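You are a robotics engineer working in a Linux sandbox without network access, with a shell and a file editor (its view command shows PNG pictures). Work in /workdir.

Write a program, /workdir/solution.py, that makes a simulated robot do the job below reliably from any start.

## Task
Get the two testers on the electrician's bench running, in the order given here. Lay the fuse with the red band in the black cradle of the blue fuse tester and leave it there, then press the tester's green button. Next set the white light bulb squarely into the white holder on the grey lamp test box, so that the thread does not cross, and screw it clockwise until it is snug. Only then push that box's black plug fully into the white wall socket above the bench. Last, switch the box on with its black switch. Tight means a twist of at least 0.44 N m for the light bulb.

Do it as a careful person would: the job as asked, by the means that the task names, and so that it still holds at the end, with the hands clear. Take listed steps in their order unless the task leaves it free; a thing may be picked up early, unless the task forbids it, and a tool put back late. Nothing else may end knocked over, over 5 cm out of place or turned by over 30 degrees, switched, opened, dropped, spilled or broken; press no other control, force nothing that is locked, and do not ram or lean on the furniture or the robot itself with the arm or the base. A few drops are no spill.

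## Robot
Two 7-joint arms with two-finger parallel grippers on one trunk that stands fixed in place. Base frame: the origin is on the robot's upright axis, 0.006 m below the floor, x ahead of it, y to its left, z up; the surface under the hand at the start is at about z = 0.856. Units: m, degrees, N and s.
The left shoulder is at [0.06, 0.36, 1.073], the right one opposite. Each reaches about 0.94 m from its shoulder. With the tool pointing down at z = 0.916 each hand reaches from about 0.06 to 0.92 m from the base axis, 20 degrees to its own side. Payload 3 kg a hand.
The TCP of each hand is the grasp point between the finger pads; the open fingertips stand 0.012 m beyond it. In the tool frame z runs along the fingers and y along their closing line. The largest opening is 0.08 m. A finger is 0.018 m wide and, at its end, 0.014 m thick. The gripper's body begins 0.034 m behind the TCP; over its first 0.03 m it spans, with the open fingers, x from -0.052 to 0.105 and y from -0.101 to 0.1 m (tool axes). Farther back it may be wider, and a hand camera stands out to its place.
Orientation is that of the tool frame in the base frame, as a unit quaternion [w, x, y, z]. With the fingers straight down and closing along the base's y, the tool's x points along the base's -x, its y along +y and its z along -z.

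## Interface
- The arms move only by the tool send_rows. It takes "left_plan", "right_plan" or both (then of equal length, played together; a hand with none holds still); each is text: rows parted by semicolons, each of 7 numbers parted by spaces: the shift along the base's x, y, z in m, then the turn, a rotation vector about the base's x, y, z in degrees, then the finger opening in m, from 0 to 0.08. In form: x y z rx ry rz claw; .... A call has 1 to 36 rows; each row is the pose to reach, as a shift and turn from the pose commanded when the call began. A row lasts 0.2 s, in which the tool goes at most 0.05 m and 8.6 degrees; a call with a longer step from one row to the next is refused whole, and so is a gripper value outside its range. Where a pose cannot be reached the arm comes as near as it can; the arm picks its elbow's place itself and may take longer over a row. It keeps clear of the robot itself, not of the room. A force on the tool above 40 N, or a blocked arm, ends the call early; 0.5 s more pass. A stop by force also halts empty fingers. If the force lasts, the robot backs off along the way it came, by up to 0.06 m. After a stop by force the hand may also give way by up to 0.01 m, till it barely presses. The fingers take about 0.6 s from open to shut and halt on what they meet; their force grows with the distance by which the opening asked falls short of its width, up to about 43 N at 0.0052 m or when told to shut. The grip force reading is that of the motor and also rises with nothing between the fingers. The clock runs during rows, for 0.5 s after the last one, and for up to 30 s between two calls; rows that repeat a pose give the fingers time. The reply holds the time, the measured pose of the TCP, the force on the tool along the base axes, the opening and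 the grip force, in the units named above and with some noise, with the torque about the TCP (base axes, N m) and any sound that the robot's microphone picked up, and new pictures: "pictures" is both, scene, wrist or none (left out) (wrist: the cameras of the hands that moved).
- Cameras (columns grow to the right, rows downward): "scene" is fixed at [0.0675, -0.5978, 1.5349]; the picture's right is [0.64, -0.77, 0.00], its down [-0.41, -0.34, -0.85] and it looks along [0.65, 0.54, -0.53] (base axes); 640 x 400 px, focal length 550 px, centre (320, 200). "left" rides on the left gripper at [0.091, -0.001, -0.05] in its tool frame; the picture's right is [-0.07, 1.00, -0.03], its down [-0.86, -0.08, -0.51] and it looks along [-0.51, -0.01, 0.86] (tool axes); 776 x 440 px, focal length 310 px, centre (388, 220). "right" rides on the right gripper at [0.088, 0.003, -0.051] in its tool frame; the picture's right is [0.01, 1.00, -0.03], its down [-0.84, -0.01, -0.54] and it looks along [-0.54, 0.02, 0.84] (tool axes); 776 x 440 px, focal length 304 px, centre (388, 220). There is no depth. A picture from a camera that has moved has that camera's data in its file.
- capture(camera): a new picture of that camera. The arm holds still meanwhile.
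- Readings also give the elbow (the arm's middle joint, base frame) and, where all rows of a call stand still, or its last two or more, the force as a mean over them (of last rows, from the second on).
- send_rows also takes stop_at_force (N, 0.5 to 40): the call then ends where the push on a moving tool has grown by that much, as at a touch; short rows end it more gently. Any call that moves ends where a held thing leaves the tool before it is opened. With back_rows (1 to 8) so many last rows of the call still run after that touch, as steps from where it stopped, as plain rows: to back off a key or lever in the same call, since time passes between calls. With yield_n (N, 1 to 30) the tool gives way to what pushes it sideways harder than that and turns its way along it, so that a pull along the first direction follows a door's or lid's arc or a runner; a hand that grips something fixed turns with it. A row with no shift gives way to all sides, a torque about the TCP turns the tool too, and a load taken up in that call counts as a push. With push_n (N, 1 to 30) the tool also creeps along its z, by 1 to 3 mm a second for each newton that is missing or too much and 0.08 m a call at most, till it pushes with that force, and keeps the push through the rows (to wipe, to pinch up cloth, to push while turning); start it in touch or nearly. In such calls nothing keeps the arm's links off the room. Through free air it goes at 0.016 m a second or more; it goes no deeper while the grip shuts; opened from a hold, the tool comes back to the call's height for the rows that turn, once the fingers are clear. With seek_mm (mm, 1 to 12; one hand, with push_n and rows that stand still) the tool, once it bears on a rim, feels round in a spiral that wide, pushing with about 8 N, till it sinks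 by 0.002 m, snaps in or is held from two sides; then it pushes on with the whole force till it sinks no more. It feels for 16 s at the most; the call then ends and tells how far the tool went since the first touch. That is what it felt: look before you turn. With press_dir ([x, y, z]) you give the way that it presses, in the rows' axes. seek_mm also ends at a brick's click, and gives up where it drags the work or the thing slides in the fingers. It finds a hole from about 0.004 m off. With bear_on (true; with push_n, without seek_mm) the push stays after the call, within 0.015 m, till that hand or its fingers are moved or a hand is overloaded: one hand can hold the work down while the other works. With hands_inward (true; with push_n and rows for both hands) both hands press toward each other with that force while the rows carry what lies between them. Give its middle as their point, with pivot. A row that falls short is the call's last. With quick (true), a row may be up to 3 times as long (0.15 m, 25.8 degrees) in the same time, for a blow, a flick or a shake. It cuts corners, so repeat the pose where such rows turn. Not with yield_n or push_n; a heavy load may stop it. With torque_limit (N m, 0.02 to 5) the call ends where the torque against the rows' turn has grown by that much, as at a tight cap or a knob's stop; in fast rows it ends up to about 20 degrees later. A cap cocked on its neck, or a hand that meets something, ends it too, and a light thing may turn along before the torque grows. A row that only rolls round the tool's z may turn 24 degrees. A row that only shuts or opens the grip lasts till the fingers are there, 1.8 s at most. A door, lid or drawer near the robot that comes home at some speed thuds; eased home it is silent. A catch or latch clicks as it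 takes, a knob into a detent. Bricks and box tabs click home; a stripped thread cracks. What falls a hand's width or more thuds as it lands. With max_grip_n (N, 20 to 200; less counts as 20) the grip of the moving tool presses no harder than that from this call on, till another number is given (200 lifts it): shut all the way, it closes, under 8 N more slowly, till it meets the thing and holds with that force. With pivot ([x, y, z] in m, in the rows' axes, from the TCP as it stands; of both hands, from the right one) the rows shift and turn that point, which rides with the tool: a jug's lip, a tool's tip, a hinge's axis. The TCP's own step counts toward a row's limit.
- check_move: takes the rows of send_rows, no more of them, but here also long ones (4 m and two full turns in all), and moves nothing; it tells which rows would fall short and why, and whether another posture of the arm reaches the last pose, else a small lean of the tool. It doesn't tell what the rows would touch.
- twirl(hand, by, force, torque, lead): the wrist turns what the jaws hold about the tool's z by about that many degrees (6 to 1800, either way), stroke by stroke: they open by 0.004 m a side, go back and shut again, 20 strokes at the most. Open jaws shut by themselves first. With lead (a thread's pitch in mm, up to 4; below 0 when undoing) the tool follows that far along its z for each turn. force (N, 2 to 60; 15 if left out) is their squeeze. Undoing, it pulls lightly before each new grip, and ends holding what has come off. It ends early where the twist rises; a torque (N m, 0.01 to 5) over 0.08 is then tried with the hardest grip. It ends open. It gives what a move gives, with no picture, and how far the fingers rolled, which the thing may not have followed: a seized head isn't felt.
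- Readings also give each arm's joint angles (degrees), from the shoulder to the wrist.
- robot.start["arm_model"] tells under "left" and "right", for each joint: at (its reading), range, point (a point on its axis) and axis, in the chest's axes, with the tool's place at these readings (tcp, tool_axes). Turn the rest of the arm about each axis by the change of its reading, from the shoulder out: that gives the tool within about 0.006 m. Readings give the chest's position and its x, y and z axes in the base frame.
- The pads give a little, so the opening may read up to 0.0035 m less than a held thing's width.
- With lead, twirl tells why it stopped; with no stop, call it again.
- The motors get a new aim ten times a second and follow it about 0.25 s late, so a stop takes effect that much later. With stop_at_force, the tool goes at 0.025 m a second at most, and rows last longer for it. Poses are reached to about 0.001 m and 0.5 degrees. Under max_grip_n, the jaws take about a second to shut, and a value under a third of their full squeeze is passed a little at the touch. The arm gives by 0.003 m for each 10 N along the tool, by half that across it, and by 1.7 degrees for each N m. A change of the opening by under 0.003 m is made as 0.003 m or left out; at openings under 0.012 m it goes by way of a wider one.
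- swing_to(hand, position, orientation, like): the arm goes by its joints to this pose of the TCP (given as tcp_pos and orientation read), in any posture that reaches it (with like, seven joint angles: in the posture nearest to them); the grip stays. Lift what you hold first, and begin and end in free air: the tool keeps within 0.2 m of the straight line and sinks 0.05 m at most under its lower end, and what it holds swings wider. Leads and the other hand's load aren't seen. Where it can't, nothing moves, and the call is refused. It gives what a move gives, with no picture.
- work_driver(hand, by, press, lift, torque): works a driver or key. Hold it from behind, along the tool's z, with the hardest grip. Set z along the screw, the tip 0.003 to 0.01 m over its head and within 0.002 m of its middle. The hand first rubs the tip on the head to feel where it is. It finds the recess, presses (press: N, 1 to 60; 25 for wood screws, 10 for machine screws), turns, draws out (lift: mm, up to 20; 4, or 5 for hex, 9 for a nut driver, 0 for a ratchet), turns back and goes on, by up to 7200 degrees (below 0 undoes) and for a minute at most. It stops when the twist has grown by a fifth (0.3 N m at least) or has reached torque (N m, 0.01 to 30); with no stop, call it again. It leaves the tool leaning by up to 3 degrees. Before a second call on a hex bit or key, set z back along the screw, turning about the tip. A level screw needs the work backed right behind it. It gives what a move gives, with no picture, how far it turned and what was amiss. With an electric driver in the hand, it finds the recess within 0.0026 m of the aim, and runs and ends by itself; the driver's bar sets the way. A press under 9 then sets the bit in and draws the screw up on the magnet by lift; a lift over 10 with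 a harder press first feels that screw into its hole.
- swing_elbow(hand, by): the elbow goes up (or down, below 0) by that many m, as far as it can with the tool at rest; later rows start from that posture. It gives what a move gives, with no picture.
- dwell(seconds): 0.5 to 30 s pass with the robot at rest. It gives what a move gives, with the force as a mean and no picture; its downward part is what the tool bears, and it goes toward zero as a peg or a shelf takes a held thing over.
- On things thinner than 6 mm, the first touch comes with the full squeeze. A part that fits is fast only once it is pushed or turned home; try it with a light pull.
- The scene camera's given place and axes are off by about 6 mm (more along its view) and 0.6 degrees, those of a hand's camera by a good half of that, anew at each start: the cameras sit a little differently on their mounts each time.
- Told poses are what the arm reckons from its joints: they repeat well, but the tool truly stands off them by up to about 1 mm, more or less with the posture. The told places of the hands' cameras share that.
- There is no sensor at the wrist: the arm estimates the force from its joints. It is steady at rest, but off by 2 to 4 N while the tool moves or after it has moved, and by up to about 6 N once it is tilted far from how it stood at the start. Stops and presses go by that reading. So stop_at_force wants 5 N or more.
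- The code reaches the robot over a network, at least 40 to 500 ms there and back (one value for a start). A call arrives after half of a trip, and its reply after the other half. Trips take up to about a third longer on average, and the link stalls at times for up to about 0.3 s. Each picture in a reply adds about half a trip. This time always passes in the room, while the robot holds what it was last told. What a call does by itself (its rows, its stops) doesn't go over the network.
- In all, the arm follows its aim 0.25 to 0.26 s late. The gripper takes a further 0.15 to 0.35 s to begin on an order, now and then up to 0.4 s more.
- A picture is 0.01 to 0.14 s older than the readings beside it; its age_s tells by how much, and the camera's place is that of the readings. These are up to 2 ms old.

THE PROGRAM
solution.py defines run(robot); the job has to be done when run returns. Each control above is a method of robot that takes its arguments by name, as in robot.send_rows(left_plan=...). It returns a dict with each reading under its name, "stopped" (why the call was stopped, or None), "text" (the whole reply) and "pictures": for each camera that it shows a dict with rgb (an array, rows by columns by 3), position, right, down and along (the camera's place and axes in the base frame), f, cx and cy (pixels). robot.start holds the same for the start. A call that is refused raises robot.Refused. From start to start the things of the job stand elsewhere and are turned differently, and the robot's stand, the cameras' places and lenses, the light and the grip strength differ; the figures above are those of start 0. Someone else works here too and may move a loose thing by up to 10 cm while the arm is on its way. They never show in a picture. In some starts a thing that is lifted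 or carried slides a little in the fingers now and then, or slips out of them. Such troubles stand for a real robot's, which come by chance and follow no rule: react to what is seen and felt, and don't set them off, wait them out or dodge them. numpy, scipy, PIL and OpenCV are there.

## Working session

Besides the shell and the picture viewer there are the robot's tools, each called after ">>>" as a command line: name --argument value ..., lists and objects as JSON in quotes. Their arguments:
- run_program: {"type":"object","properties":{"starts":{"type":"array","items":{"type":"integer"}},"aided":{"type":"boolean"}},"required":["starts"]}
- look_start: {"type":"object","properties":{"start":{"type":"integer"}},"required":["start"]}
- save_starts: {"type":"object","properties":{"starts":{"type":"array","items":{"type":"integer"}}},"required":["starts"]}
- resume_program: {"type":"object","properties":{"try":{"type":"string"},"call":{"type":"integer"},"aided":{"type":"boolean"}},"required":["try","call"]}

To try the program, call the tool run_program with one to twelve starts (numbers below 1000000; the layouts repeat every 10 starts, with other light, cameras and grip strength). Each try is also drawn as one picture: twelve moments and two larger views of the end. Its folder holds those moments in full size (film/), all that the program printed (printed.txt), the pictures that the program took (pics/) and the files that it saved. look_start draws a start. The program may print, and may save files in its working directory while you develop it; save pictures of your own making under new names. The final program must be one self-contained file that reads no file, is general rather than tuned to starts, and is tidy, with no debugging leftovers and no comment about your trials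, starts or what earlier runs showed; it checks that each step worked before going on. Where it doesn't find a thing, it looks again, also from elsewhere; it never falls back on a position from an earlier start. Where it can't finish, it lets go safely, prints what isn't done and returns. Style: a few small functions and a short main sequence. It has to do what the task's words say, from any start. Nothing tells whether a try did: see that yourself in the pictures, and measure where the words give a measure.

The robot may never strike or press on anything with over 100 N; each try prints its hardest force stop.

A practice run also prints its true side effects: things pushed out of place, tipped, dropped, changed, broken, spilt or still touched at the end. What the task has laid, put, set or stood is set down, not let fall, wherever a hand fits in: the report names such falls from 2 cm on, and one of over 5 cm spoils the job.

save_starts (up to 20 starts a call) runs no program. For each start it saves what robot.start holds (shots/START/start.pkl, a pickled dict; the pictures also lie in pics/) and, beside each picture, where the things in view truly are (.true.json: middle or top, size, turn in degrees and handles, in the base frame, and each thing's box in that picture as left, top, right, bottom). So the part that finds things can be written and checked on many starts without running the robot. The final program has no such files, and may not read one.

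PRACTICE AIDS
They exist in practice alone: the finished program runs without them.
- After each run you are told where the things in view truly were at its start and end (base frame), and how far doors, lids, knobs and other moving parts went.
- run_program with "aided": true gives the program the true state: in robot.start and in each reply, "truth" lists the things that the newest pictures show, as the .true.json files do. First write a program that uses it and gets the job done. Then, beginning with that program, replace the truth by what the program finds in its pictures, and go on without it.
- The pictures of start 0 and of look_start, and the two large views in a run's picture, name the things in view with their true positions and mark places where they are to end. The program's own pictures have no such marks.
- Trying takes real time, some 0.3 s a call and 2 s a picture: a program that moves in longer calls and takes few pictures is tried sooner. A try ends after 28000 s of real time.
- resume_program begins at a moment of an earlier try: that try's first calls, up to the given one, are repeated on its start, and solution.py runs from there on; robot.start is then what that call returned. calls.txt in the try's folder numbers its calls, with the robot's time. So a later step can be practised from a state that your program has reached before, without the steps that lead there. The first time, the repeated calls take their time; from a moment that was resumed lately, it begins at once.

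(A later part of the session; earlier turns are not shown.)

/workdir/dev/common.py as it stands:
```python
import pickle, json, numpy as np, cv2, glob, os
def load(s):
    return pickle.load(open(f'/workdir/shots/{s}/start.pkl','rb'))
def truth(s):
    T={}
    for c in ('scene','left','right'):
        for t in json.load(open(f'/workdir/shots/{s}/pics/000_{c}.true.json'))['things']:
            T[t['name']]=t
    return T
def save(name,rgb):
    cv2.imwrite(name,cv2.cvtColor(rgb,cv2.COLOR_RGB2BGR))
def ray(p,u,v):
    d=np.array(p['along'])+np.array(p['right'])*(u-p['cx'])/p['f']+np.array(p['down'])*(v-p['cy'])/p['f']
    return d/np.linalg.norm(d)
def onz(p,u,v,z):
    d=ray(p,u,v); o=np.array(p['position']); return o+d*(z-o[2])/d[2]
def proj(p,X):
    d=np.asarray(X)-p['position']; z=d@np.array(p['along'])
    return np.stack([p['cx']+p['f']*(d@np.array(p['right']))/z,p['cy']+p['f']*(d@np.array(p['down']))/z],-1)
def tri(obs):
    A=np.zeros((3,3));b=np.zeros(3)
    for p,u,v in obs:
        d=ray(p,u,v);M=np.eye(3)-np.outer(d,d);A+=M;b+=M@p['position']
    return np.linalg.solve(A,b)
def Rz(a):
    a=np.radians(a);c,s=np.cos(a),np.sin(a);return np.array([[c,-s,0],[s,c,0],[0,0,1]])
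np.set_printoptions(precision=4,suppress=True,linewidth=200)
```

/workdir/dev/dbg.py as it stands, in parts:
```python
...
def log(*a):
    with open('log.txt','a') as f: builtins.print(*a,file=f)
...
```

>>> run_program --starts '[0,9,2]' --aided true

```text
start 0: the program ran to its end; ended at 197 s after 121 calls; force stops 0; side effects: none; picture: runs/020_start0/film.png
truly, at the start (base frame, m): red fuse middle [0.609, 0.108, 0.865], turned 1.0 degrees; fuse cradle top [0.451, 0.264, 0.898], turned -84.0 degrees; fuse test button middle [0.54, 0.228, 0.902], slid to -0.0 (shut 0.0, open 0.004); lamp test box middle [0.749, -0.134, 0.904], turned 7.0 degrees; lamp test box plug middle [0.777, -0.368, 0.878], turned 152.0 degrees; lamp test box socket middle [0.96, -0.334, 1.026], turned -83.0 degrees; lamp test switch middle [0.808, -0.21, 0.885], turned to -0.0 degrees (shut 0.0, open 50.0); caps drawer middle [0.811, 0.152, 1.313], slid to 0.0251 (shut 0.0, open 0.128); buttons drawer middle [0.798, 0.251, 1.248], slid to 0.0253 (shut 0.0, open 0.128); couplers drawer middle [0.835, 0.155, 1.248], slid to 0.0 (shut 0.0, open 0.128); spares drawer middle [0.848, 0.056, 1.313], slid to -0.0 (shut 0.0, open 0.128); bushes drawer middle [0.848, 0.056, 1.248], slid to 0.0 (shut 0.0, open 0.128); tails drawer middle [0.823, 0.254, 1.313], slid to 0.0 (shut 0.0, open 0.128); markers drawer middle [0.872, -0.143, 1.248], slid to -0.0 (shut 0.0, open 0.128); lock rings drawer middle [0.86, -0.044, 1.248], slid to 0.0 (shut 0.0, open 0.128); labels drawer middle [0.811, 0.353, 1.248], slid to -0.0 (shut 0.0, open 0.128)
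truly, at the end (base frame, m): red fuse middle [0.694, 0.138, 0.865], turned 3.0 degrees; fuse cradle top [0.451, 0.264, 0.898], turned -84.0 degrees; lamp test box middle [0.749, -0.134, 0.904], turned 7.0 degrees; lamp test box plug middle [0.777, -0.368, 0.878], turned 152.0 degrees; lamp test box socket middle [0.96, -0.334, 1.026], turned -83.0 degrees; lamp test switch middle [0.808, -0.21, 0.885], turned to -0.0 degrees (shut 0.0, open 50.0); junction box middle [0.769, 0.248, 0.87], turned -85.0 degrees; blue fuse middle [0.535, 0.155, 0.865], turned -54.0 degrees; junction box middle [0.777, 0.158, 0.87], turned -86.0 degrees; junction box middle [0.75, 0.335, 0.87], turned -81.0 degrees; fuse tester middle [0.491, 0.268, 0.882], turned -84.0 degrees; light bulb middle [0.644, 0.028, 0.91], turned 8.0 degrees; junction box middle [0.858, 0.257, 0.87], turned -87.0 degrees; junction box middle [0.872, 0.161, 0.87], turned -83.0 degrees; blue tape roll middle [0.739, 0.435, 0.885], turned -85.0 degrees; junction box middle [0.847, 0.345, 0.87], turned -80.0 degrees
truly, parts that move: fuse test button slides from 0 (shut) to 4 (open) mm: -0 at the start, -0 to -0 on the way, -0 at the end; lamp test switch turns from 0 (shut) to 50 (open) degrees: -0 at the start, -0 to -0 on the way, -0 at the end; caps drawer slides from 0 (shut) to 128 (open) mm: 25.1 at the start, 25.1 to 25.1 on the way, 25.1 at the end; buttons drawer slides from 0 (shut) to 128 (open) mm: 25.3 at the start, 25.3 to 25.3 on the way, 25.3 at the end; couplers drawer slides from 0 (shut) to 128 (open) mm: 0 at the start, 0 to 0 on the way, 0 at the end; spares drawer slides from 0 (shut) to 128 (open) mm: -0 at the start, -0 to -0 on the way, -0 at the end; bushes drawer slides from 0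 (shut) to 128 (open) mm: 0 at the start, 0 to 0 on the way, 0 at the end; tails drawer slides from 0 (shut) to 128 (open) mm: 0 at the start, 0 to 0 on the way, 0 at the end
Not done, as the left hand finds no clear way: lay the fuse, press the button, fit the bulb, plug in, switch on

start 9: the program ran to its end; ended at 375 s after 249 calls; force stops 0; side effects: test bulb tipped; picture: runs/020_start9/film.png
truly, at the start (base frame, m): red fuse middle [0.49, 0.092, 0.859], turned -26.0 degrees; fuse cradle top [0.342, 0.275, 0.892], turned -83.0 degrees; fuse test button middle [0.432, 0.241, 0.896], slid to -0.0 (shut 0.0, open 0.004); lamp test box middle [0.623, -0.19, 0.898], turned -80.0 degrees; lamp test box plug middle [0.803, -0.444, 0.872], turned 161.0 degrees; lamp test box socket middle [0.847, -0.318, 1.02], turned -84.0 degrees; lamp test switch middle [0.551, -0.253, 0.88], turned to -0.0 degrees (shut 0.0, open 50.0); caps drawer middle [0.702, 0.169, 1.308], slid to 0.0255 (shut 0.0, open 0.128); bushes packet middle [0.696, 0.068, 1.24], turned -88.0 degrees; couplers drawer middle [0.702, 0.169, 1.243], slid to 0.0252 (shut 0.0, open 0.128); blanks drawer middle [0.727, 0.172, 1.373], slid to 0.0 (shut 0.0, open 0.128); bushes drawer middle [0.713, 0.07, 1.243], slid to 0.0251 (shut 0.0, open 0.128); pins drawer middle [0.738, 0.073, 1.373], slid to 0.0 (shut 0.0, open 0.128); spares drawer middle [0.738, 0.073, 1.308], slid to -0.0 (shut 0.0, open 0.128); couplers packet middle [0.724, 0.172, 1.24], turned -80.0 degrees; buttons drawer middle [0.691, 0.269, 1.243], slid to 0.025 (shut 0.0, open 0.128)
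truly, at the end (base frame, m): red fuse middle [0.342, 0.275, 0.901], turned -83.0 degrees; fuse cradle top [0.342, 0.275, 0.892], turned -83.0 degrees; fuse test button middle [0.432, 0.241, 0.896], slid to -0.0 (shut 0.0, open 0.004); lamp test box middle [0.669, -0.185, 0.898], turned -70.0 degrees; lamp test box plug middle [0.805, -0.442, 0.872], turned 147.0 degrees; lamp test box socket middle [0.847, -0.318, 1.02], turned -84.0 degrees; lamp test switch middle [0.609, -0.26, 0.88], turned to -0.0 degrees (shut 0.0, open 50.0); light bulb middle [0.711, -0.306, 0.878], turned 100.0 degrees; lamp test box cord middle [0.817, -0.298, 0.87]; double socket plate middle [0.443, -0.261, 0.864], turned -82.0 degrees; labels packet middle [0.663, 0.366, 1.24], turned -88.0 degrees; double socket plate middle [0.442, -0.26, 0.855], turned -85.0 degrees; cable connector middle [0.516, -0.586, 0.86], turned -27.0 degrees; markers drawer middle [0.76, -0.126, 1.243], slid to -0.0 (shut 0.0, open 0.128); labels drawer middle [0.68, 0.368, 1.243], slid to 0.025 (shut 0.0, open 0.128); connectors bin middle [0.447, -0.544, 0.885], turned -84.0 degrees
truly, parts that move: fuse test button slides from 0 (shut) to 4 (open) mm: -0 at the start, -0 to 3.6 on the way, -0 at the end; lamp test switch turns from 0 (shut) to 50 (open) degrees: -0 at the start, -0 to -0 on the way, -0 at the end; caps drawer slides from 0 (shut) to 128 (open) mm: 25.5 at the start, 25.5 to 25.5 on the way, 25.5 at the end; couplers drawer slides from 0 (shut) to 128 (open) mm: 25.2 at the start, 25.2 to 25.2 on the way, 25.2 at the end; blanks drawer slides from 0 (shut) to 128 (open) mm: 0 at the start, 0 to 0 on the way, 0 at the end; bushes drawer slides from 0 (shut) to 128 (open) mm: 25.1 at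 the start, 25.1 to 25.1 on the way, 25.1 at the end; pins drawer slides from 0 (shut) to 128 (open) mm: 0 at the start, 0 to 0 on the way, 0 at the end; spares drawer slides from 0 (shut) to 128 (open) mm: -0 at the start, -0 to -0 on the way, -0 at the end
Not done, as the right hand finds no clear way: fit the bulb, plug in, switch on

start 2: the program ran to its end; ended at 584 s after 341 calls; force stops 1, the hardest at 43 N; side effects: fuse was pushed out of place; picture: runs/020_start2/film.png
truly, at the start (base frame, m): red fuse middle [0.366, 0.012, 0.857], turned -167.0 degrees; fuse cradle top [0.525, 0.158, 0.89], turned -90.0 degrees; fuse test button middle [0.61, 0.112, 0.894], slid to -0.0 (shut 0.0, open 0.004); lamp test box middle [0.674, -0.438, 0.896], turned -178.0 degrees; lamp test box plug middle [0.743, -0.711, 0.87], turned -141.0 degrees; lamp test box socket middle [0.872, -0.539, 1.018], turned -96.0 degrees; lamp test switch middle [0.621, -0.357, 0.878], turned to -0.0 degrees (shut 0.0, open 50.0); bushes packet middle [0.806, -0.131, 1.238], turned -100.0 degrees; couplers drawer middle [0.833, -0.033, 1.241], slid to 0.0253 (shut 0.0, open 0.128); bushes drawer middle [0.823, -0.132, 1.241], slid to 0.025 (shut 0.0, open 0.128); pins drawer middle [0.823, -0.132, 1.371], slid to 0.0254 (shut 0.0, open 0.128); caps drawer middle [0.858, -0.035, 1.306], slid to -0.0 (shut 0.0, open 0.128); blanks drawer middle [0.858, -0.035, 1.371], slid to 0.0 (shut 0.0, open 0.128); spares drawer middle [0.848, -0.135, 1.306], slid to -0.0 (shut 0.0, open 0.128); tails drawer middle [0.869, 0.064, 1.306], slid to 0.0 (shut 0.0, open 0.128); buttons drawer middle [0.869, 0.064, 1.241], slid to 0.0 (shut 0.0, open 0.128)
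truly, at the end (base frame, m): red fuse middle [0.523, 0.157, 0.899], turned -89.0 degrees; fuse cradle top [0.526, 0.157, 0.89], turned -90.0 degrees; fuse test button middle [0.61, 0.112, 0.894], slid to -0.0 (shut 0.0, open 0.004); lamp test box middle [0.703, -0.438, 0.896], turned -166.0 degrees; lamp test box plug middle [0.859, -0.538, 1.019], turned -96.0 degrees; lamp test box socket middle [0.872, -0.539, 1.018], turned -96.0 degrees; lamp test switch middle [0.635, -0.37, 0.889], turned to 50.0 degrees (shut 0.0, open 50.0); double socket plate middle [0.39, -0.389, 0.862], turned -95.0 degrees; double socket plate middle [0.391, -0.388, 0.853], turned -98.0 degrees; double socket plate middle [0.493, -0.395, 0.862], turned -91.0 degrees; double socket plate middle [0.491, -0.394, 0.853], turned -95.0 degrees; single back box middle [0.393, -0.224, 0.866], turned -89.0 degrees; cable connector middle [0.392, -0.628, 0.858], turned -5.0 degrees
truly, parts that move: fuse test button slides from 0 (shut) to 4 (open) mm: -0 at the start, -0 to 2.7 on the way, -0 at the end; lamp test switch turns from 0 (shut) to 50 (open) degrees: -0 at the start, -0 to 50 on the way, 50 at the end; couplers drawer slides from 0 (shut) to 128 (open) mm: 25.3 at the start, 25.3 to 25.3 on the way, 25.3 at the end; bushes drawer slides from 0 (shut) to 128 (open) mm: 25 at the start, 25 to 25 on the way, 25 at the end; pins drawer slides from 0 (shut) to 128 (open) mm: 25.4 at the start, 25.4 to 25.4 on the way, 25.4 at the end; caps drawer slides from 0 (shut) to 128 (open) mm: -0 at the start, -0 to -0 on the way, -0 at the end; blanks drawer slides from 0 (shut) to 128 (open) mm: 0 at the start, 0 to 0 on the way, 0 at the end; spares drawer slides from 0 (shut) to 128 (open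) mm: -0 at the start, -0 to -0 on the way, -0 at the end
```

```bash
cd /workdir && W=150 dev/lg 020_start0; W=150 dev/lg 020_start9
```

```text
=== 020_start0
## find_the_bench call 0 cpu 1
# calib left sup 0.65 ev 29 [-4.4 -0.5 1.5]
# calib right sup 0.71 ev 38 [-3.2 0.7 3.8]
#0 [8] fit wall socket sup 0.84 ev 150 err [-1.4 2. -2.2] yaw 9 tilt 0.0 (true -83 90)
#1 [14] fit lamp test box sup 0.80 ev 246 err [-1.4 2.4 -0.3] yaw 7 tilt 0.0 (true 7 0)
#2 [14] fit bulb sup 0.73 ev 131 err [-1.4 1.8 0. ] yaw 9 tilt 0.3 (true 8 0)
#3 [14] fit plug sup 0.82 ev 118 err [-1.2 2.5 -1.8] yaw 150 tilt 4.4 (true 152 1)
## lay_the_fuse call 16 cpu 9
#4 [22] fit fuse tester sup 0.73 ev 260 err [ 0.4 -0.2 -0.8] yaw 7 tilt 0.0 (true -84 None)
#5 [30] fit fuse tester sup 0.52 ev 101 err [1.1 0.9 0.8] yaw 7 tilt 0.0 (true -84 None)
#6 [38] fit red fuse sup 0.59 ev 76 err [-2. -0.9 0.7] yaw 0 tilt 0.8 (true 1 0)
#7 [46] fit red fuse sup 0.77 ev 129 err [-0.7 -0.2 0.5] yaw 0 tilt 0.5 (true 1 0)
# chose of 20 cost 1.7 head -92 lean 15 xz -0.3 -> head -173 lean 15 xz -0.3 gap 8 open 0.064
#! FAILED the red fuse is no longer where it was
#8 [49] confirm red fuse sup 0.03 ev -45 err [-84.9 -30.8 0.8] yaw 0 tilt 0.5 (true 3 0)
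## recover call 49 cpu 19
## lay_the_fuse call 49 cpu 19
#9 [57] fit fuse tester sup 0.52 ev 102 err [1.3 0.7 0.2] yaw 7 tilt 0.0 (true -84 None)
#10 [65] fit red fuse sup 0.71 ev 104 err [-0.8 -0. 0.3] yaw 2 tilt 0.9 (true 3 0)
#11 [73] fit red fuse sup 0.59 ev 76 err [-0.2 -0.1 0.6] yaw 1 tilt 0.4 (true 3 0)
#! FAILED the left hand finds no clear way
## recover call 73 cpu 22
## lay_the_fuse call 73 cpu 22
#12 [81] fit fuse tester sup 0.51 ev 96 err [1. 0.8 0.5] yaw 7 tilt 0.0 (true -84 None)
#13 [89] fit red fuse sup 0.59 ev 74 err [-0.3 -0. 0.5] yaw 2 tilt 0.4 (true 3 0)
#! FAILED the left hand finds no clear way
## recover call 89 cpu 24
## lay_the_fuse call 89 cpu 24
#14 [97] fit fuse tester sup 0.51 ev 95 err [1. 0.7 0.4] yaw 7 tilt 0.0 (true -84 None)
#15 [105] fit red fuse sup 0.60 ev 78 err [ 0. -0.4 0.6] yaw 1 tilt 0.6 (true 3 0)
#! FAILED the left hand finds no clear way
## recover call 105 cpu 26
## lay_the_fuse call 105 cpu 26
#16 [113] fit fuse tester sup 0.52 ev 104 err [0.9 0.9 0.5] yaw 7 tilt 0.0 (true -84 None)
#17 [121] fit red fuse sup 0.59 ev 77 err [-0.3 -0.2 0.5] yaw 2 tilt 0.5 (true 3 0)
#! FAILED the left hand finds no clear way
## recover call 121 cpu 28
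cpu 28 pictures 36
=== 020_start9
## find_the_bench call 0 cpu 1
# calib left sup 0.69 ev 36 [-3.9 2.7 1.4]
# calib right sup 0.72 ev 39 [ 1.8 0.8 -2. ]
#0 [8] fit wall socket sup 0.74 ev 88 err [-7. -1.4 1.9] yaw 8 tilt 0.0 (true -84 90)
#1 [17] fit lamp test box sup 0.87 ev 299 err [-0.3 -0. -0.2] yaw -81 tilt 0.0 (true -80 0)
#2 [17] fit bulb sup 0.77 ev 140 err [-0. 0.5 -0.2] yaw 8 tilt 1.5 (true 3 0)
#3 [17] fit plug sup 0.78 ev 45 err [-136.6 924. 3.4] yaw 160 tilt 7.5 (true 161 0)
## lay_the_fuse call 19 cpu 9
#4 [24] fit fuse tester sup 0.71 ev 263 err [-0.4 -0. -2. ] yaw 8 tilt 0.0 (true -83 None)
#5 [32] fit fuse tester sup 0.54 ev 124 err [ 0.4 0.8 -0.7] yaw 8 tilt 0.0 (true -83 None)
#6 [38] fit red fuse sup 0.61 ev 76 err [-1.6 -2. -1.7] yaw 156 tilt 0.3 (true -26 0)
#7 [45] fit red fuse sup 0.75 ev 115 err [-0.9 -0.7 -0.7] yaw 154 tilt 0.4 (true -26 0)
# chose of 4 cost 0.3 head -26 lean 0 xz 0.0 -> head -82 lean 0 xz -0.0 gap 5 open 0.036
#8 [49] confirm red fuse sup 0.75 ev 58 err [-0.9 -0.8 -0. ] yaw 154 tilt 0.5 (true -26 0)
#9 [53] held red fuse sup 0.61 ev 18 err [ 0.4 -0.2 -0.2] yaw 154 tilt 2.3 (true -26 0)
# slide [-0.5 0. 0.5] [ 0. -2.5 0. ] w 0.0155
# chose of 4 cost 0.3 head -82 lean 3 xz 0.0 -> head -82 lean 3 xz 0.0 gap 16 open 0.026
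#10 [60] held red fuse sup 0.51 ev 13 err [-1.4 0.7 0.3] yaw 98 tilt 2.3 (true -82 3)
# slide [ 2.3 -0.1 -0.7] [ 0. 2. -0.] w 0.0155
#11 [60] confirm fuse tester sup 0.54 ev 60 err [-0.4 0.9 -1.2] yaw 7 tilt 0.0 (true -83 None)
!62 l t 98.3 [0.3417, 0.2739, 0.9126] F [-0.8, 0.2, 1.5] M [-0.16, -0.19, 0.0] w 0.0155 {'stop_at_force': 6} stopped in row 12 (left hand): the force 
#12 [72] fit red fuse sup 0.62 ev 83 err [-0.1 -0.6 -1. ] yaw 98 tilt 0.1 (true -83 0)
## press_the_button call 72 cpu 20
# chose of 5 cost 0.0 head -53 lean 0 xz -0.0 -> head -53 lean 0 xz -0.0 gap 16 open 0.000
#13 [77] confirm fuse tester sup 0.58 ev 68 err [-0.3 1.6 -0.1] yaw 8 tilt 0.0 (true -83 None)
!78 l t 125.6 [0.4317, 0.2406, 0.9089] F [1.5, -1.7, 0.4] M [-0.01, -0.21, -0.01] w 0.0 {'stop_at_force': 10} click stopped in row 23 (left hand): the
## fit_the_bulb call 81 cpu 20
#14 [89] fit lamp test box sup 0.83 ev 249 err [-0.1 1. 0. ] yaw -80 tilt 0.0 (true -80 0)
#15 [100] fit bulb sup 0.72 ev 145 err [-0.3 0.7 -0.1] yaw 8 tilt 0.3 (true 3 0)
# chose of 2844 cost 3.2 head -0 lean 50 xz 0.8 -> head -60 lean 50 xz 0.8 gap 25 open 0.080
#16 [104] confirm bulb sup 0.86 ev 64 err [-0.6 -0.1 -1.4] yaw -0 tilt 0.1 (true 3 0)
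#17 [108] held bulb sup 0.64 ev 30 err [-0.4 -0.7 -0.9] yaw 0 tilt 0.1 (true 3 0)
# slide [ 0.5 0.5 -0.3] [ 0. -0.2 0. ] w 0.058
# chose of 36 cost 1.0 head -0 lean 50 xz 0.8 -> head -60 lean 50 xz 0.8 gap 26 open 0.068
#18 [115] held bulb sup 0.57 ev 29 err [ -3.5 0.7 -12. ] yaw 0 tilt 8.2 (true 2 0)
# slide [-12.5 -1. 2.1] [-0. 8.3 0. ] w 0.058
#19 [115] confirm lamp test box sup 0.77 ev 37 err [-0.3 1.1 -0.1] yaw -80 tilt 0.0 (true -80 0)
!117 r t 188.7 [0.6237, -0.1497, 1.0221] F [-0.1, 0.4, -0.3] M [-0.04, -0.25, -0.22] w 0.058 {'stop_at_force': 6} stopped in row 12 (right hand): the 
#20 [119] held bulb sup 0.50 ev 21 err [ -4.6 0.5 -11.6] yaw 0 tilt 0.3 (true 2 8)
# slide [-0.2 0. 0. ] [-0. -0.2 0. ] w 0.058
#21 [119] confirm lamp test box sup 0.73 ev 33 err [ 0.1 1. -0.2] yaw -81 tilt 0.0 (true -80 0)
#22 [123] held bulb sup 0.49 ev 19 err [ -4.2 1. -11.5] yaw -0 tilt 0.4 (true 2 8)
# slide [-0.2 -0.2 -0. ] [ 0. 0.5 -0. ] w 0.058
#23 [123] confirm lamp test box sup 0.73 ev 33 err [-0.1 1. 0. ] yaw -80 tilt 0.0 (true -80 0)
!125 r t 201.6 [0.6242, -0.1484, 1.0223] F [-1.1, 1.7, 0.7] M [-0.19, -0.15, -0.44] w 0.058 {'stop_at_force': 6} stopped in row 12 (right hand): the f
#24 [127] held bulb sup 0.61 ev 30 err [ 4.6 0.6 -5.1] yaw 0 tilt 2.8 (true 2 8)
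# slide [9.4 0.5 0.4] [-0. 2.6 -0. ] w 0.058
#25 [127] confirm lamp test box sup 0.75 ev 34 err [ 0.2 1.1 -0.1] yaw -81 tilt 0.0 (true -80 0)
!129 r t 206.9 [0.6152, -0.149, 1.0238] F [-0.2, 0.6, 1.3] M [-0.18, -0.1, -0.19] w 0.058 {'stop_at_force': 6} stopped in row 9 (right hand): the forc
#26 [131] held bulb sup 0.59 ev 27 err [ 4.2 -0.4 -2.8] yaw 0 tilt 0.2 (true 2 11)
# slide [ 1.9 0.3 -1.5] [-0. 0.4 0. ] w 0.058
#27 [131] confirm lamp test box sup 0.74 ev 35 err [-0. 1. -0.4] yaw -80 tilt 0.0 (true -80 0)
!133 r t 211.4 [0.6147, -0.1497, 1.024] F [0.5, -0.3, 1.9] M [-0.04, 0.03, -0.12] w 0.058 {'stop_at_force': 6} stopped in row 8 (right hand): the forc
#28 [135] held bulb sup 0.58 ev 26 err [ 4.6 0.2 -2.8] yaw 0 tilt 0.9 (true 2 11)
# slide [ 0.2 0.4 -0.6] [-0. 0.8 0. ] w 0.058
#29 [135] confirm lamp test box sup 0.74 ev 35 err [-0.2 0.8 -0.3] yaw -80 tilt 0.0 (true -80 0)
!137 r t 215.6 [0.6165, -0.152, 1.0238] F [-0.6, 0.8, 2.3] M [-0.09, 0.04, -0.24] w 0.058 {'stop_at_force': 6} stopped in row 7 (right hand): the forc
#30 [139] held bulb sup 0.59 ev 28 err [ 3.8 -0.6 -2.8] yaw 0 tilt 0.8 (true 2 12)
# slide [0. 0.1 0.2] [ 0. -0.7 0. ] w 0.058
#31 [139] confirm lamp test box sup 0.74 ev 35 err [-0.1 0.5 -0.2] yaw -80 tilt 0.0 (true -80 0)
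!141 r t 219.9 [0.6181, -0.1498, 1.0232] F [-1.2, 0.7, 0.3] M [-0.08, -0.3, -0.27] w 0.058 {'stop_at_force': 6} stopped in row 8 (right hand): the for
#! FAILED the bulb does not go into the lamp test box
## recover call 142 cpu 25
#32 [143] held bulb sup 0.58 ev 26 err [ 3.8 -0.1 -3.1] yaw -0 tilt 0.1 (true 2 11)
# slide [ 0.3 -0.3 -0.4] [-0. -0.2 0. ] w 0.058
# chose of 48 cost 3.0 head -0 lean 39 xz 0.6 -> head -0 lean 39 xz 0.6 gap 32 open 0.068
!154 r t 235.2 [0.7013, -0.4219, 0.9291] F [0.1, 0.7, -0.6] M [-0.02, -0.08, -0.26] w 0.058 {'stop_at_force': 6} stopped in row 9 (right hand): the fo
## fit_the_bulb call 156 cpu 25
#33 [169] fit lamp test box sup 0.81 ev 256 err [0.4 0.3 0. ] yaw -71 tilt 0.0 (true -70 0)
#34 [177] fit bulb sup 0.71 ev 142 err [ 0.4 -0. 0.7] yaw 96 tilt 89.3 (true 100 87)
#35 [184] fit bulb sup 0.67 ev 132 err [-0.1 0.7 0.2] yaw 95 tilt 88.2 (true 100 87)
#! FAILED the right hand finds no clear way
## recover call 184 cpu 28
## fit_the_bulb call 184 cpu 28
#36 [199] fit lamp test box sup 0.80 ev 235 err [0.3 0.5 0.1] yaw -70 tilt 0.0 (true -70 0)
#37 [206] fit bulb sup 0.67 ev 136 err [0.1 0.7 0.2] yaw 96 tilt 88.5 (true 100 87)
#! FAILED the right hand finds no clear way
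## recover call 206 cpu 30
## fit_the_bulb call 206 cpu 30
#38 [218] fit lamp test box sup 0.81 ev 242 err [ 0.4 0.6 -0.1] yaw -71 tilt 0.0 (true -70 0)
#39 [229] fit bulb sup 0.66 ev 131 err [0. 0.6 0.2] yaw 95 tilt 88.4 (true 100 87)
#! FAILED the right hand finds no clear way
## recover call 229 cpu 32
## fit_the_bulb call 229 cpu 32
#40 [242] fit lamp test box sup 0.81 ev 241 err [ 0.4 0.5 -0.2] yaw -71 tilt 0.0 (true -70 0)
#41 [249] fit bulb sup 0.66 ev 129 err [-0.2 0.7 0.6] yaw 95 tilt 88.4 (true 100 87)
#! FAILED the right hand finds no clear way
## recover call 249 cpu 35
cpu 34 pictures 55
```

```bash
cd /workdir && cat dev/fits.py; python3 dev/fits.py 020_start9 17 18 24 3; W=150 dev/lg 020_start2
```

```text
import sys; sys.path.insert(0,'/workdir/dev')
from vis import *
d=sorted(glob.glob('/workdir/runs/%s*'%sys.argv[1]))[0]; L=logof(d); F=pickle.load(open(d+'/fits.pkl','rb'))
TH={t.name:t for t in globals().values() if isinstance(t,Thing)}; ims=[]
for i in map(int,sys.argv[2:]):
    kind,n,fr,V=F[i]
    for k,c in V:
        v=View(L[k],c); v.rgb=L[k]['rgb']; ims.append(overlay(v,TH[n].shape,fr,380,1.6,0.7,f'#{i} p{k} {kind} {n}'))
save('/tmp/m.png',grid(ims,min(4,len(ims))))
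=== 020_start2
## find_the_bench call 0 cpu 1
# calib left sup 0.65 ev 32 [-1.9 -0.4 3.6]
# calib right sup 0.70 ev 37 [-2.5 3.9 4.7]
#0 [8] fit wall socket sup 0.93 ev 193 err [-0.5 0.1 -0.4] yaw -5 tilt 0.0 (true -96 90)
#1 [17] fit lamp test box sup 0.88 ev 297 err [-1.2 0.5 -0.9] yaw -178 tilt 0.0 (true -178 0)
#2 [17] fit bulb sup 0.70 ev 119 err [0. 0.4 0.4] yaw -5 tilt 1.5 (true -5 0)
#3 [17] fit plug sup 0.76 ev 55 err [-1. 1. -0.5] yaw -142 tilt 0.5 (true -141 1)
## lay_the_fuse call 19 cpu 9
#4 [26] fit fuse tester sup 0.65 ev 172 err [ 1.8 -1.6 -0.4] yaw -0 tilt 0.0 (true -90 None)
#5 [34] fit fuse tester sup 0.56 ev 113 err [0.7 0.3 0.3] yaw 0 tilt 0.0 (true -90 None)
#6 [42] fit red fuse sup 0.64 ev 54 err [ -2.6 -17.4 -6.3] yaw 11 tilt 1.5 (true -167 0)
#7 [49] fit red fuse sup 0.70 ev 107 err [-0.1 -0.7 1.4] yaw 13 tilt 0.7 (true -167 0)
# chose of 76 cost 0.3 head 13 lean 1 xz 0.0 -> head -90 lean 0 xz -0.0 gap 15 open 0.036
#! FAILED the red fuse is no longer where it was
#8 [53] confirm red fuse sup 0.05 ev -37 err [-30. 55.6 1.2] yaw 13 tilt 0.7 (true 177 0)
## recover call 53 cpu 19
## lay_the_fuse call 53 cpu 19
#9 [61] fit fuse tester sup 0.58 ev 122 err [0.4 0.2 0.7] yaw 0 tilt 0.0 (true -90 None)
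#10 [68] fit red fuse sup 0.66 ev 96 err [-0.2 0.7 1.7] yaw 176 tilt 1.6 (true 177 0)
#11 [75] fit red fuse sup 0.70 ev 108 err [0.2 0. 1.1] yaw 177 tilt 1.6 (true 177 0)
# chose of 28 cost 1.3 head -93 lean 2 xz 0.0 -> head -180 lean 0 xz -0.0 gap 16 open 0.064
#12 [79] confirm red fuse sup 0.72 ev 60 err [0.4 1.1 1.1] yaw 177 tilt 1.6 (true 177 0)
!80 l t 136.0 [0.3956, -0.0429, 0.8782] F [-0.6, 0.1, 1.7] M [-0.09, -0.14, 0.06] w 0.064 {'stop_at_force': 9} stopped in row 23 (left hand): the forc
#! FAILED something is in the way of the red fuse
## recover call 80 cpu 22
## lay_the_fuse call 82 cpu 22
#13 [88] fit fuse tester sup 0.52 ev 90 err [ 1. -0.2 0.3] yaw 0 tilt 0.0 (true -90 None)
#14 [96] fit red fuse sup 0.67 ev 98 err [ 0.2 -0.2 1.3] yaw -3 tilt 0.1 (true 177 0)
# chose of 40 cost 1.3 head -93 lean 0 xz -0.0 -> head 0 lean 0 xz -0.0 gap 16 open 0.064
#15 [100] confirm red fuse sup 0.72 ev 61 err [0.3 1. 0.9] yaw -3 tilt 0.1 (true 177 0)
!101 l t 170.9 [0.3955, -0.0429, 0.8782] F [-0.4, -0.7, 0.7] M [-0.05, -0.13, 0.09] w 0.064 {'stop_at_force': 9} stopped in row 22 (left hand): the fo
#! FAILED something is in the way of the red fuse
## recover call 101 cpu 25
## lay_the_fuse call 103 cpu 25
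#16 [109] fit fuse tester sup 0.57 ev 116 err [0.9 0.1 0.4] yaw 1 tilt 0.0 (true -90 None)
#17 [117] fit red fuse sup 0.67 ev 100 err [ 0.3 -0. 1.3] yaw -3 tilt 0.5 (true 177 0)
# chose of 40 cost 1.3 head -93 lean 0 xz -0.0 -> head 1 lean 0 xz -0.0 gap 16 open 0.064
#18 [121] confirm red fuse sup 0.72 ev 53 err [0.2 0.9 1.1] yaw -3 tilt 0.5 (true 177 0)
!122 l t 207.1 [0.3955, -0.0428, 0.8723] F [0.3, -0.6, -0.3] M [0.1, -0.07, -0.02] w 0.064 {'stop_at_force': 9} stopped in row 26 (left hand): the for
#! FAILED something is in the way of the red fuse
## recover call 122 cpu 27
## lay_the_fuse call 124 cpu 27
#19 [130] fit fuse tester sup 0.53 ev 96 err [ 0.9 -0.1 0.2] yaw 1 tilt 0.0 (true -90 None)
#20 [138] fit red fuse sup 0.69 ev 105 err [0.2 0. 1.2] yaw -3 tilt 0.4 (true 177 0)
# chose of 40 cost 1.3 head -93 lean 0 xz -0.0 -> head 1 lean 0 xz -0.0 gap 16 open 0.064
#21 [142] confirm red fuse sup 0.73 ev 62 err [0.2 1.1 0.9] yaw -3 tilt 0.4 (true 177 0)
#22 [146] held red fuse sup 0.56 ev 34 err [0.1 1.1 0. ] yaw -3 tilt 1.7 (true 177 0)
# slide [ 0. -0.4 0.8] [-0. -1.2 -0. ] w 0.0493
# chose of 4 cost 0.3 head 1 lean 1 xz 0.0 -> head 1 lean 1 xz 0.0 gap 18 open 0.059
#23 [155] held red fuse sup 0.55 ev 32 err [-0.6 0.3 -0.1] yaw 90 tilt 0.6 (true -90 2)
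# slide [0.2 0.4 2.3] [0. 0.5 0. ] w 0.049
#24 [155] confirm fuse tester sup 0.39 ev 13 err [0.7 0.7 0.5] yaw 1 tilt 0.0 (true -90 None)
!157 l t 260.1 [0.5256, 0.1571, 0.913] F [0.7, 0.0, 0.2] M [-0.04, 0.01, 0.18] w 0.049 {'stop_at_force': 6} stopped in row 14 (left hand): the force o
#25 [167] fit red fuse sup 0.62 ev 83 err [ 0.1 -0.1 0.5] yaw 90 tilt 0.6 (true -89 0)
## press_the_button call 167 cpu 31
# chose of 5 cost 0.0 head -59 lean 0 xz -0.0 -> head -59 lean 0 xz -0.0 gap 16 open 0.000
#26 [171] confirm fuse tester sup 0.60 ev 67 err [ 1. 0.4 -0.7] yaw 1 tilt 0.0 (true -90 None)
!172 l t 285.1 [0.6115, 0.1126, 0.908] F [0.5, -0.4, 3.8] M [-0.06, -0.22, -0.02] w 0.0 {'stop_at_force': 10} click stopped in row 23 (left hand): the
## fit_the_bulb call 176 cpu 31
#27 [182] fit lamp test box sup 0.85 ev 232 err [-1.4 0.3 -0.1] yaw -178 tilt 0.0 (true -178 0)
#28 [194] fit bulb sup 0.68 ev 129 err [ 0.1 -0.1 -0.4] yaw -5 tilt 0.3 (true -5 0)
# chose of 3708 cost 2.5 head 90 lean 60 xz -0.9 -> head 30 lean 60 xz -0.9 gap 13 open 0.080
#29 [201] confirm bulb sup 0.62 ev 53 err [-0.4 -0.2 -0.1] yaw -0 tilt 0.3 (true -5 0)
#30 [205] held bulb sup 0.61 ev 32 err [-0.4 -1.1 -0. ] yaw -0 tilt 0.8 (true -5 0)
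# slide [ 0.8 -0.2 -1.6] [ 0. -1. 0.] w 0.058
# chose of 36 cost 1.0 head 90 lean 59 xz -0.9 -> head 30 lean 59 xz -0.9 gap 15 open 0.068
#31 [215] held bulb sup 0.56 ev 27 err [-0.6 -1.1 -0.3] yaw -0 tilt 0.5 (true -3 1)
# slide [-0.1 0.3 1.3] [ 0. -0.4 0. ] w 0.0575
#32 [215] confirm lamp test box sup 0.57 ev 32 err [-1.3 -1.4 0.1] yaw -179 tilt 0.0 (true -178 0)
!217 r t 357.9 [0.7132, -0.4374, 1.004] F [-0.6, 0.1, 2.5] M [-0.16, 0.12, 0.37] w 0.0575 {'stop_at_force': 6} stopped in row 15 (right hand): the for
!236 r t 410.0 [0.7131, -0.4376, 1.0034] F [-0.6, 0.6, 0.9] M [-0.09, 0.08, 0.02] w 0.057 {'torque_limit': 0.7} stopped in row 10 (right hand): the to
# screwed 264
## plug_in call 239 cpu 36
#33 [246] fit wall socket sup 0.81 ev 154 err [-0.6 -0.3 0.5] yaw -6 tilt 0.0 (true -96 90)
#34 [257] fit plug sup 0.72 ev 134 err [-0.8 0. -0. ] yaw -141 tilt 3.7 (true -141 3)
# chose of 1212 cost 3.9 head 73 lean 28 xz -0.5 -> head 18 lean 71 xz 0.6 gap 17 open 0.068
#35 [272] confirm plug sup 0.80 ev 54 err [-0.9 -0.3 0.2] yaw -141 tilt 3.4 (true -141 3)
#36 [276] held plug sup 0.70 ev 32 err [-0.5 -0.9 -0. ] yaw -141 tilt 4.0 (true -141 3)
# slide [ 0. 0.3 -0.1] [-0. 0.7 -0. ] w 0.0537
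# chose of 12 cost 0.7 head 73 lean 28 xz -0.5 -> head 18 lean 71 xz 0.6 gap 17 open 0.064
#37 [288] held plug sup 0.71 ev 33 err [ 0.2 0.3 -0.4] yaw -96 tilt 89.5 (true -96 89)
# slide [0. 0.3 0.5] [-0. -0.4 0. ] w 0.0537
#38 [288] confirm wall socket sup 0.81 ev 80 err [-0. -0.1 -0.6] yaw -6 tilt 0.0 (true -96 90)
!290 r t 496.0 [0.845, -0.5368, 1.0184] F [-4.9, 0.1, -0.5] M [-0.06, 0.08, 0.35] w 0.0537 {'stop_at_force': 36} snap stopped in row 20 (right hand): 
#39 [308] fit plug sup 0.84 ev 117 err [-0.5 0.2 -0.9] yaw -95 tilt 88.9 (true -96 90)
## switch_on call 308 cpu 40
#40 [317] fit lamp test box sup 0.56 ev 117 err [-1.2 0.1 -0.1] yaw -168 tilt 0.0 (true -167 0)
# chose of 54 cost 0.0 head -78 lean 40 xz 0.6 -> head -78 lean 4 xz 0.1 gap 14 open 0.030
!326 r t 561.3 [0.6308, -0.3569, 0.8887] F [-0.3, 0.6, -1.8] M [-0.14, 0.12, 0.04] w 0.0288 click 
# glows True 48 2.04 0.002
cpu 41 pictures 66
```

View /tmp/m.png

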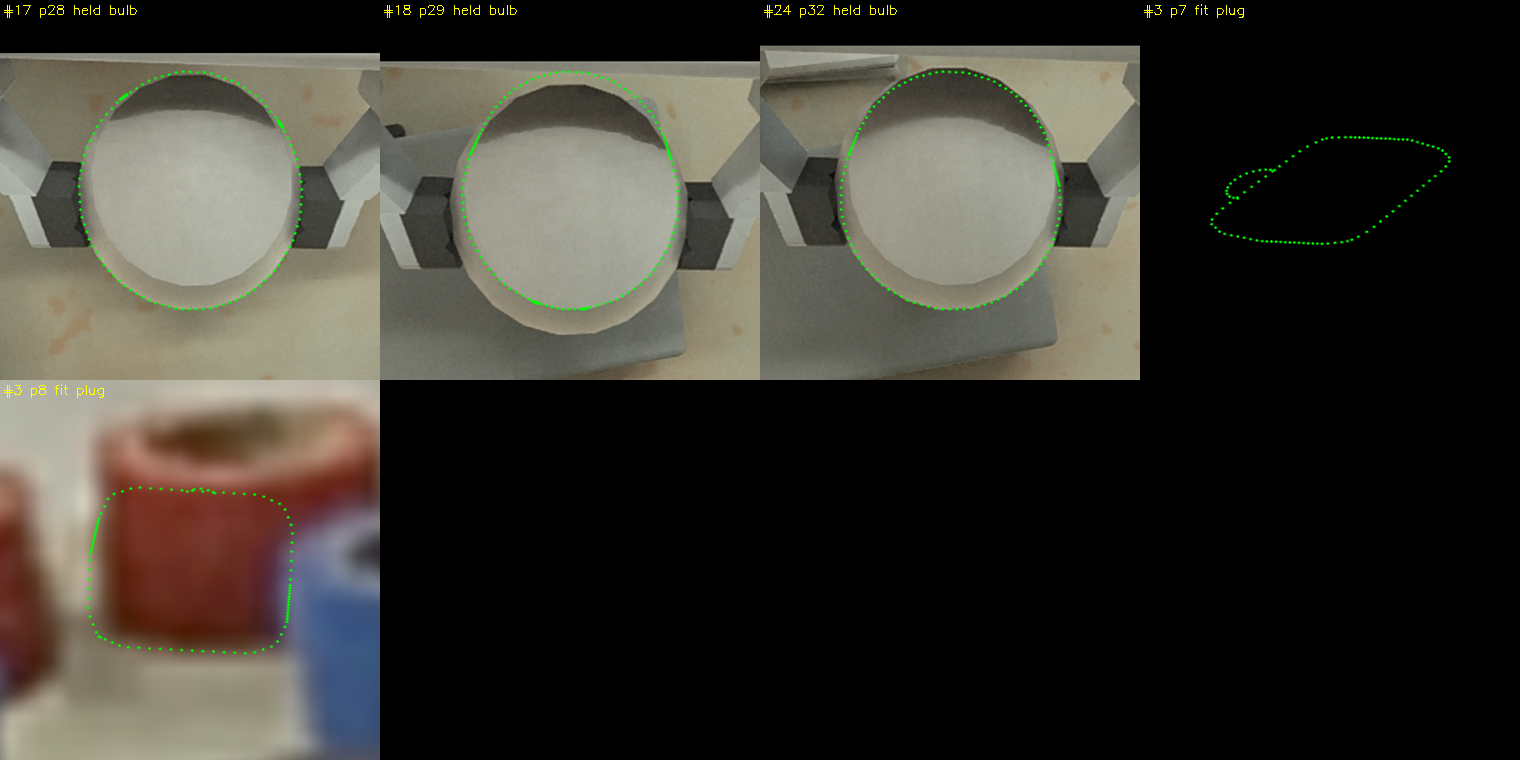

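```bash
cd /workdir && cat dev/mont.py; ls runs/020_start2 runs/010_start0; grep -n "picture" runs/020_start2/log.txt | sed -n '15,24p' | tr '\n' ' '; python3 - <<'EOF'
import pickle,cv2,numpy as np
ims=[]
for r,ks in (('020_start0',(21,22)),('020_start2',(22,24))):
    L=pickle.load(open(f'/workdir/runs/{r}/log.pkl','rb'))
    ims.append(np.hstack([L[k]['rgb'] for k in ks]))
cv2.imwrite('/tmp/m.png',np.vstack(ims)[...,::-1])
EOF
timeout 500 python3 dev/plan.py bulb 0 1 2 3 4 5 6 7 8 9 13 14 18 19 23
```

```text
import sys; sys.path.insert(0,'/workdir/dev')
from common import *
def lastrun(s=None):
    return sorted(glob.glob('/workdir/runs/*_start%s'%('*' if s is None else s)),key=lambda p:int(os.path.basename(p).split('_')[0]))[-1]
def grid(ims,cols):
    h=max(i.shape[0] for i in ims); w=max(i.shape[1] for i in ims)
    out=np.zeros((h*((len(ims)+cols-1)//cols),w*cols,3),np.uint8)
    for k,i in enumerate(ims): out[k//cols*h:k//cols*h+i.shape[0],k%cols*w:k%cols*w+i.shape[1]]=i
    return out
if __name__=='__main__':
    run=glob.glob('/workdir/runs/%s*'%sys.argv[1])[0]
    L=pickle.load(open(run+'/log.pkl','rb'))
    idx=[int(a) for a in sys.argv[2:]] or range(len(L))
    ims=[]
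    for i in idx:
        im=L[i]['rgb']; im=(im[::-1,::-1] if L[i]['side']!='scene' else im).copy()
        cv2.putText(im,f"{i} {L[i]['tag']}",(5,im.shape[0]-8),0,0.6,(255,255,0),1); ims.append(im)
    save('/tmp/m.png',grid(ims,2))
runs/010_start0:
calls.txt
film
film.png
log.pkl
log.txt
pics
printed.txt
solution.py

runs/020_start2:
calls.txt
film
film.png
fits.pkl
log.pkl
log.txt
pics
printed.txt
solution.py
66:.53 picture 17 74:.57 picture 18 78:.61 picture 19 83:.65 picture 20 86:.68 picture 21 90:.71 picture 22 94:.75 picture 23 100:.79 picture 24 109:.84 picture 25 113:.88 picture 26 ok  0 bulb [c1.8 0/30/-0.5>-60/30/-0.5 gap23 o80 n8 1s] [c1.0 0/30/-0.5>-60/30/-0.5 gap23 o67 n5 0s] calls 29 2s
ok  1 bulb [c3.9 90/60/-0.9>-5/60/-0.9 gap12 o80 n8 4s] [c2.4 30/60/-0.9>-5/60/-0.9 gap18 o67 n5 0s] calls 27 4s
ok  2 bulb [c2.3 30/40/-0.6>-60/40/-0.6 gap13 o80 n8 3s] [c1.3 -0/40/-0.6>-60/40/-0.6 gap13 o67 n5 0s] calls 33 4s
ok  3 bulb [c2.8 90/60/-0.9>0/60/-0.9 gap12 o80 n8 3s] [c1.3 60/60/-0.9>-0/60/-0.9 gap20 o67 n5 0s] calls 31 3s
ok  4 bulb [c3.2 90/60/-0.9>-30/60/-0.9 gap12 o80 n8 2s] [c1.7 30/60/-0.9>-30/60/-0.9 gap17 o67 n5 0s] calls 40 3s
ok  5 bulb [c1.8 0/30/-0.5>-60/30/-0.5 gap22 o80 n8 2s] [c1.0 0/30/-0.5>-60/30/-0.5 gap22 o67 n5 0s] calls 30 2s
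ok  6 bulb [c2.5 90/60/-0.9>30/60/-0.9 gap12 o80 n8 3s] [c1.0 90/60/-0.9>30/60/-0.9 gap18 o67 n5 0s] calls 34 3s
ok  7 bulb [c3.2 90/60/-0.9>-30/60/-0.9 gap12 o80 n8 2s] [c1.7 30/60/-0.9>-30/60/-0.9 gap17 o67 n5 0s] calls 43 3s
ok  8 bulb [c2.0 30/40/-0.6>-30/40/-0.6 gap13 o80 n8 3s] [c1.0 30/40/-0.6>-30/40/-0.6 gap13 o67 n5 0s] calls 26 4s
ok  9 bulb [c1.8 0/30/-0.5>-60/30/-0.5 gap12 o80 n8 2s] [c1.0 0/30/-0.5>-60/30/-0.5 gap12 o67 n5 0s] calls 29 2s
ok  13 bulb [c3.0 30/40/+0.6>-30/40/+0.6 gap22 o80 n8 2s] [c1.0 30/40/+0.6>-30/40/+0.6 gap22 o67 n5 0s] calls 32 3s
ok  14 bulb [c3.2 90/60/-0.9>-30/60/-0.9 gap12 o80 n8 2s] [c1.7 30/60/-0.9>-30/60/-0.9 gap17 o67 n5 0s] calls 36 3s
ok  18 bulb [c2.5 0/30/-0.5>-35/30/-0.5 gap16 o80 n8 4s] [c1.7 0/30/-0.5>-35/30/-0.5 gap16 o67 n5 0s] calls 33 4s
ok  19 bulb [c1.8 0/30/-0.5>-60/30/-0.5 gap12 o80 n8 2s] [c1.0 0/30/-0.5>-60/30/-0.5 gap12 o67 n5 0s] calls 25 2s
ok  23 bulb [c2.5 90/60/-0.9>30/60/-0.9 gap12 o80 n8 2s] [c1.0 90/60/-0.9>30/60/-0.9 gap14 o67 n5 0s] calls 31 2s
```

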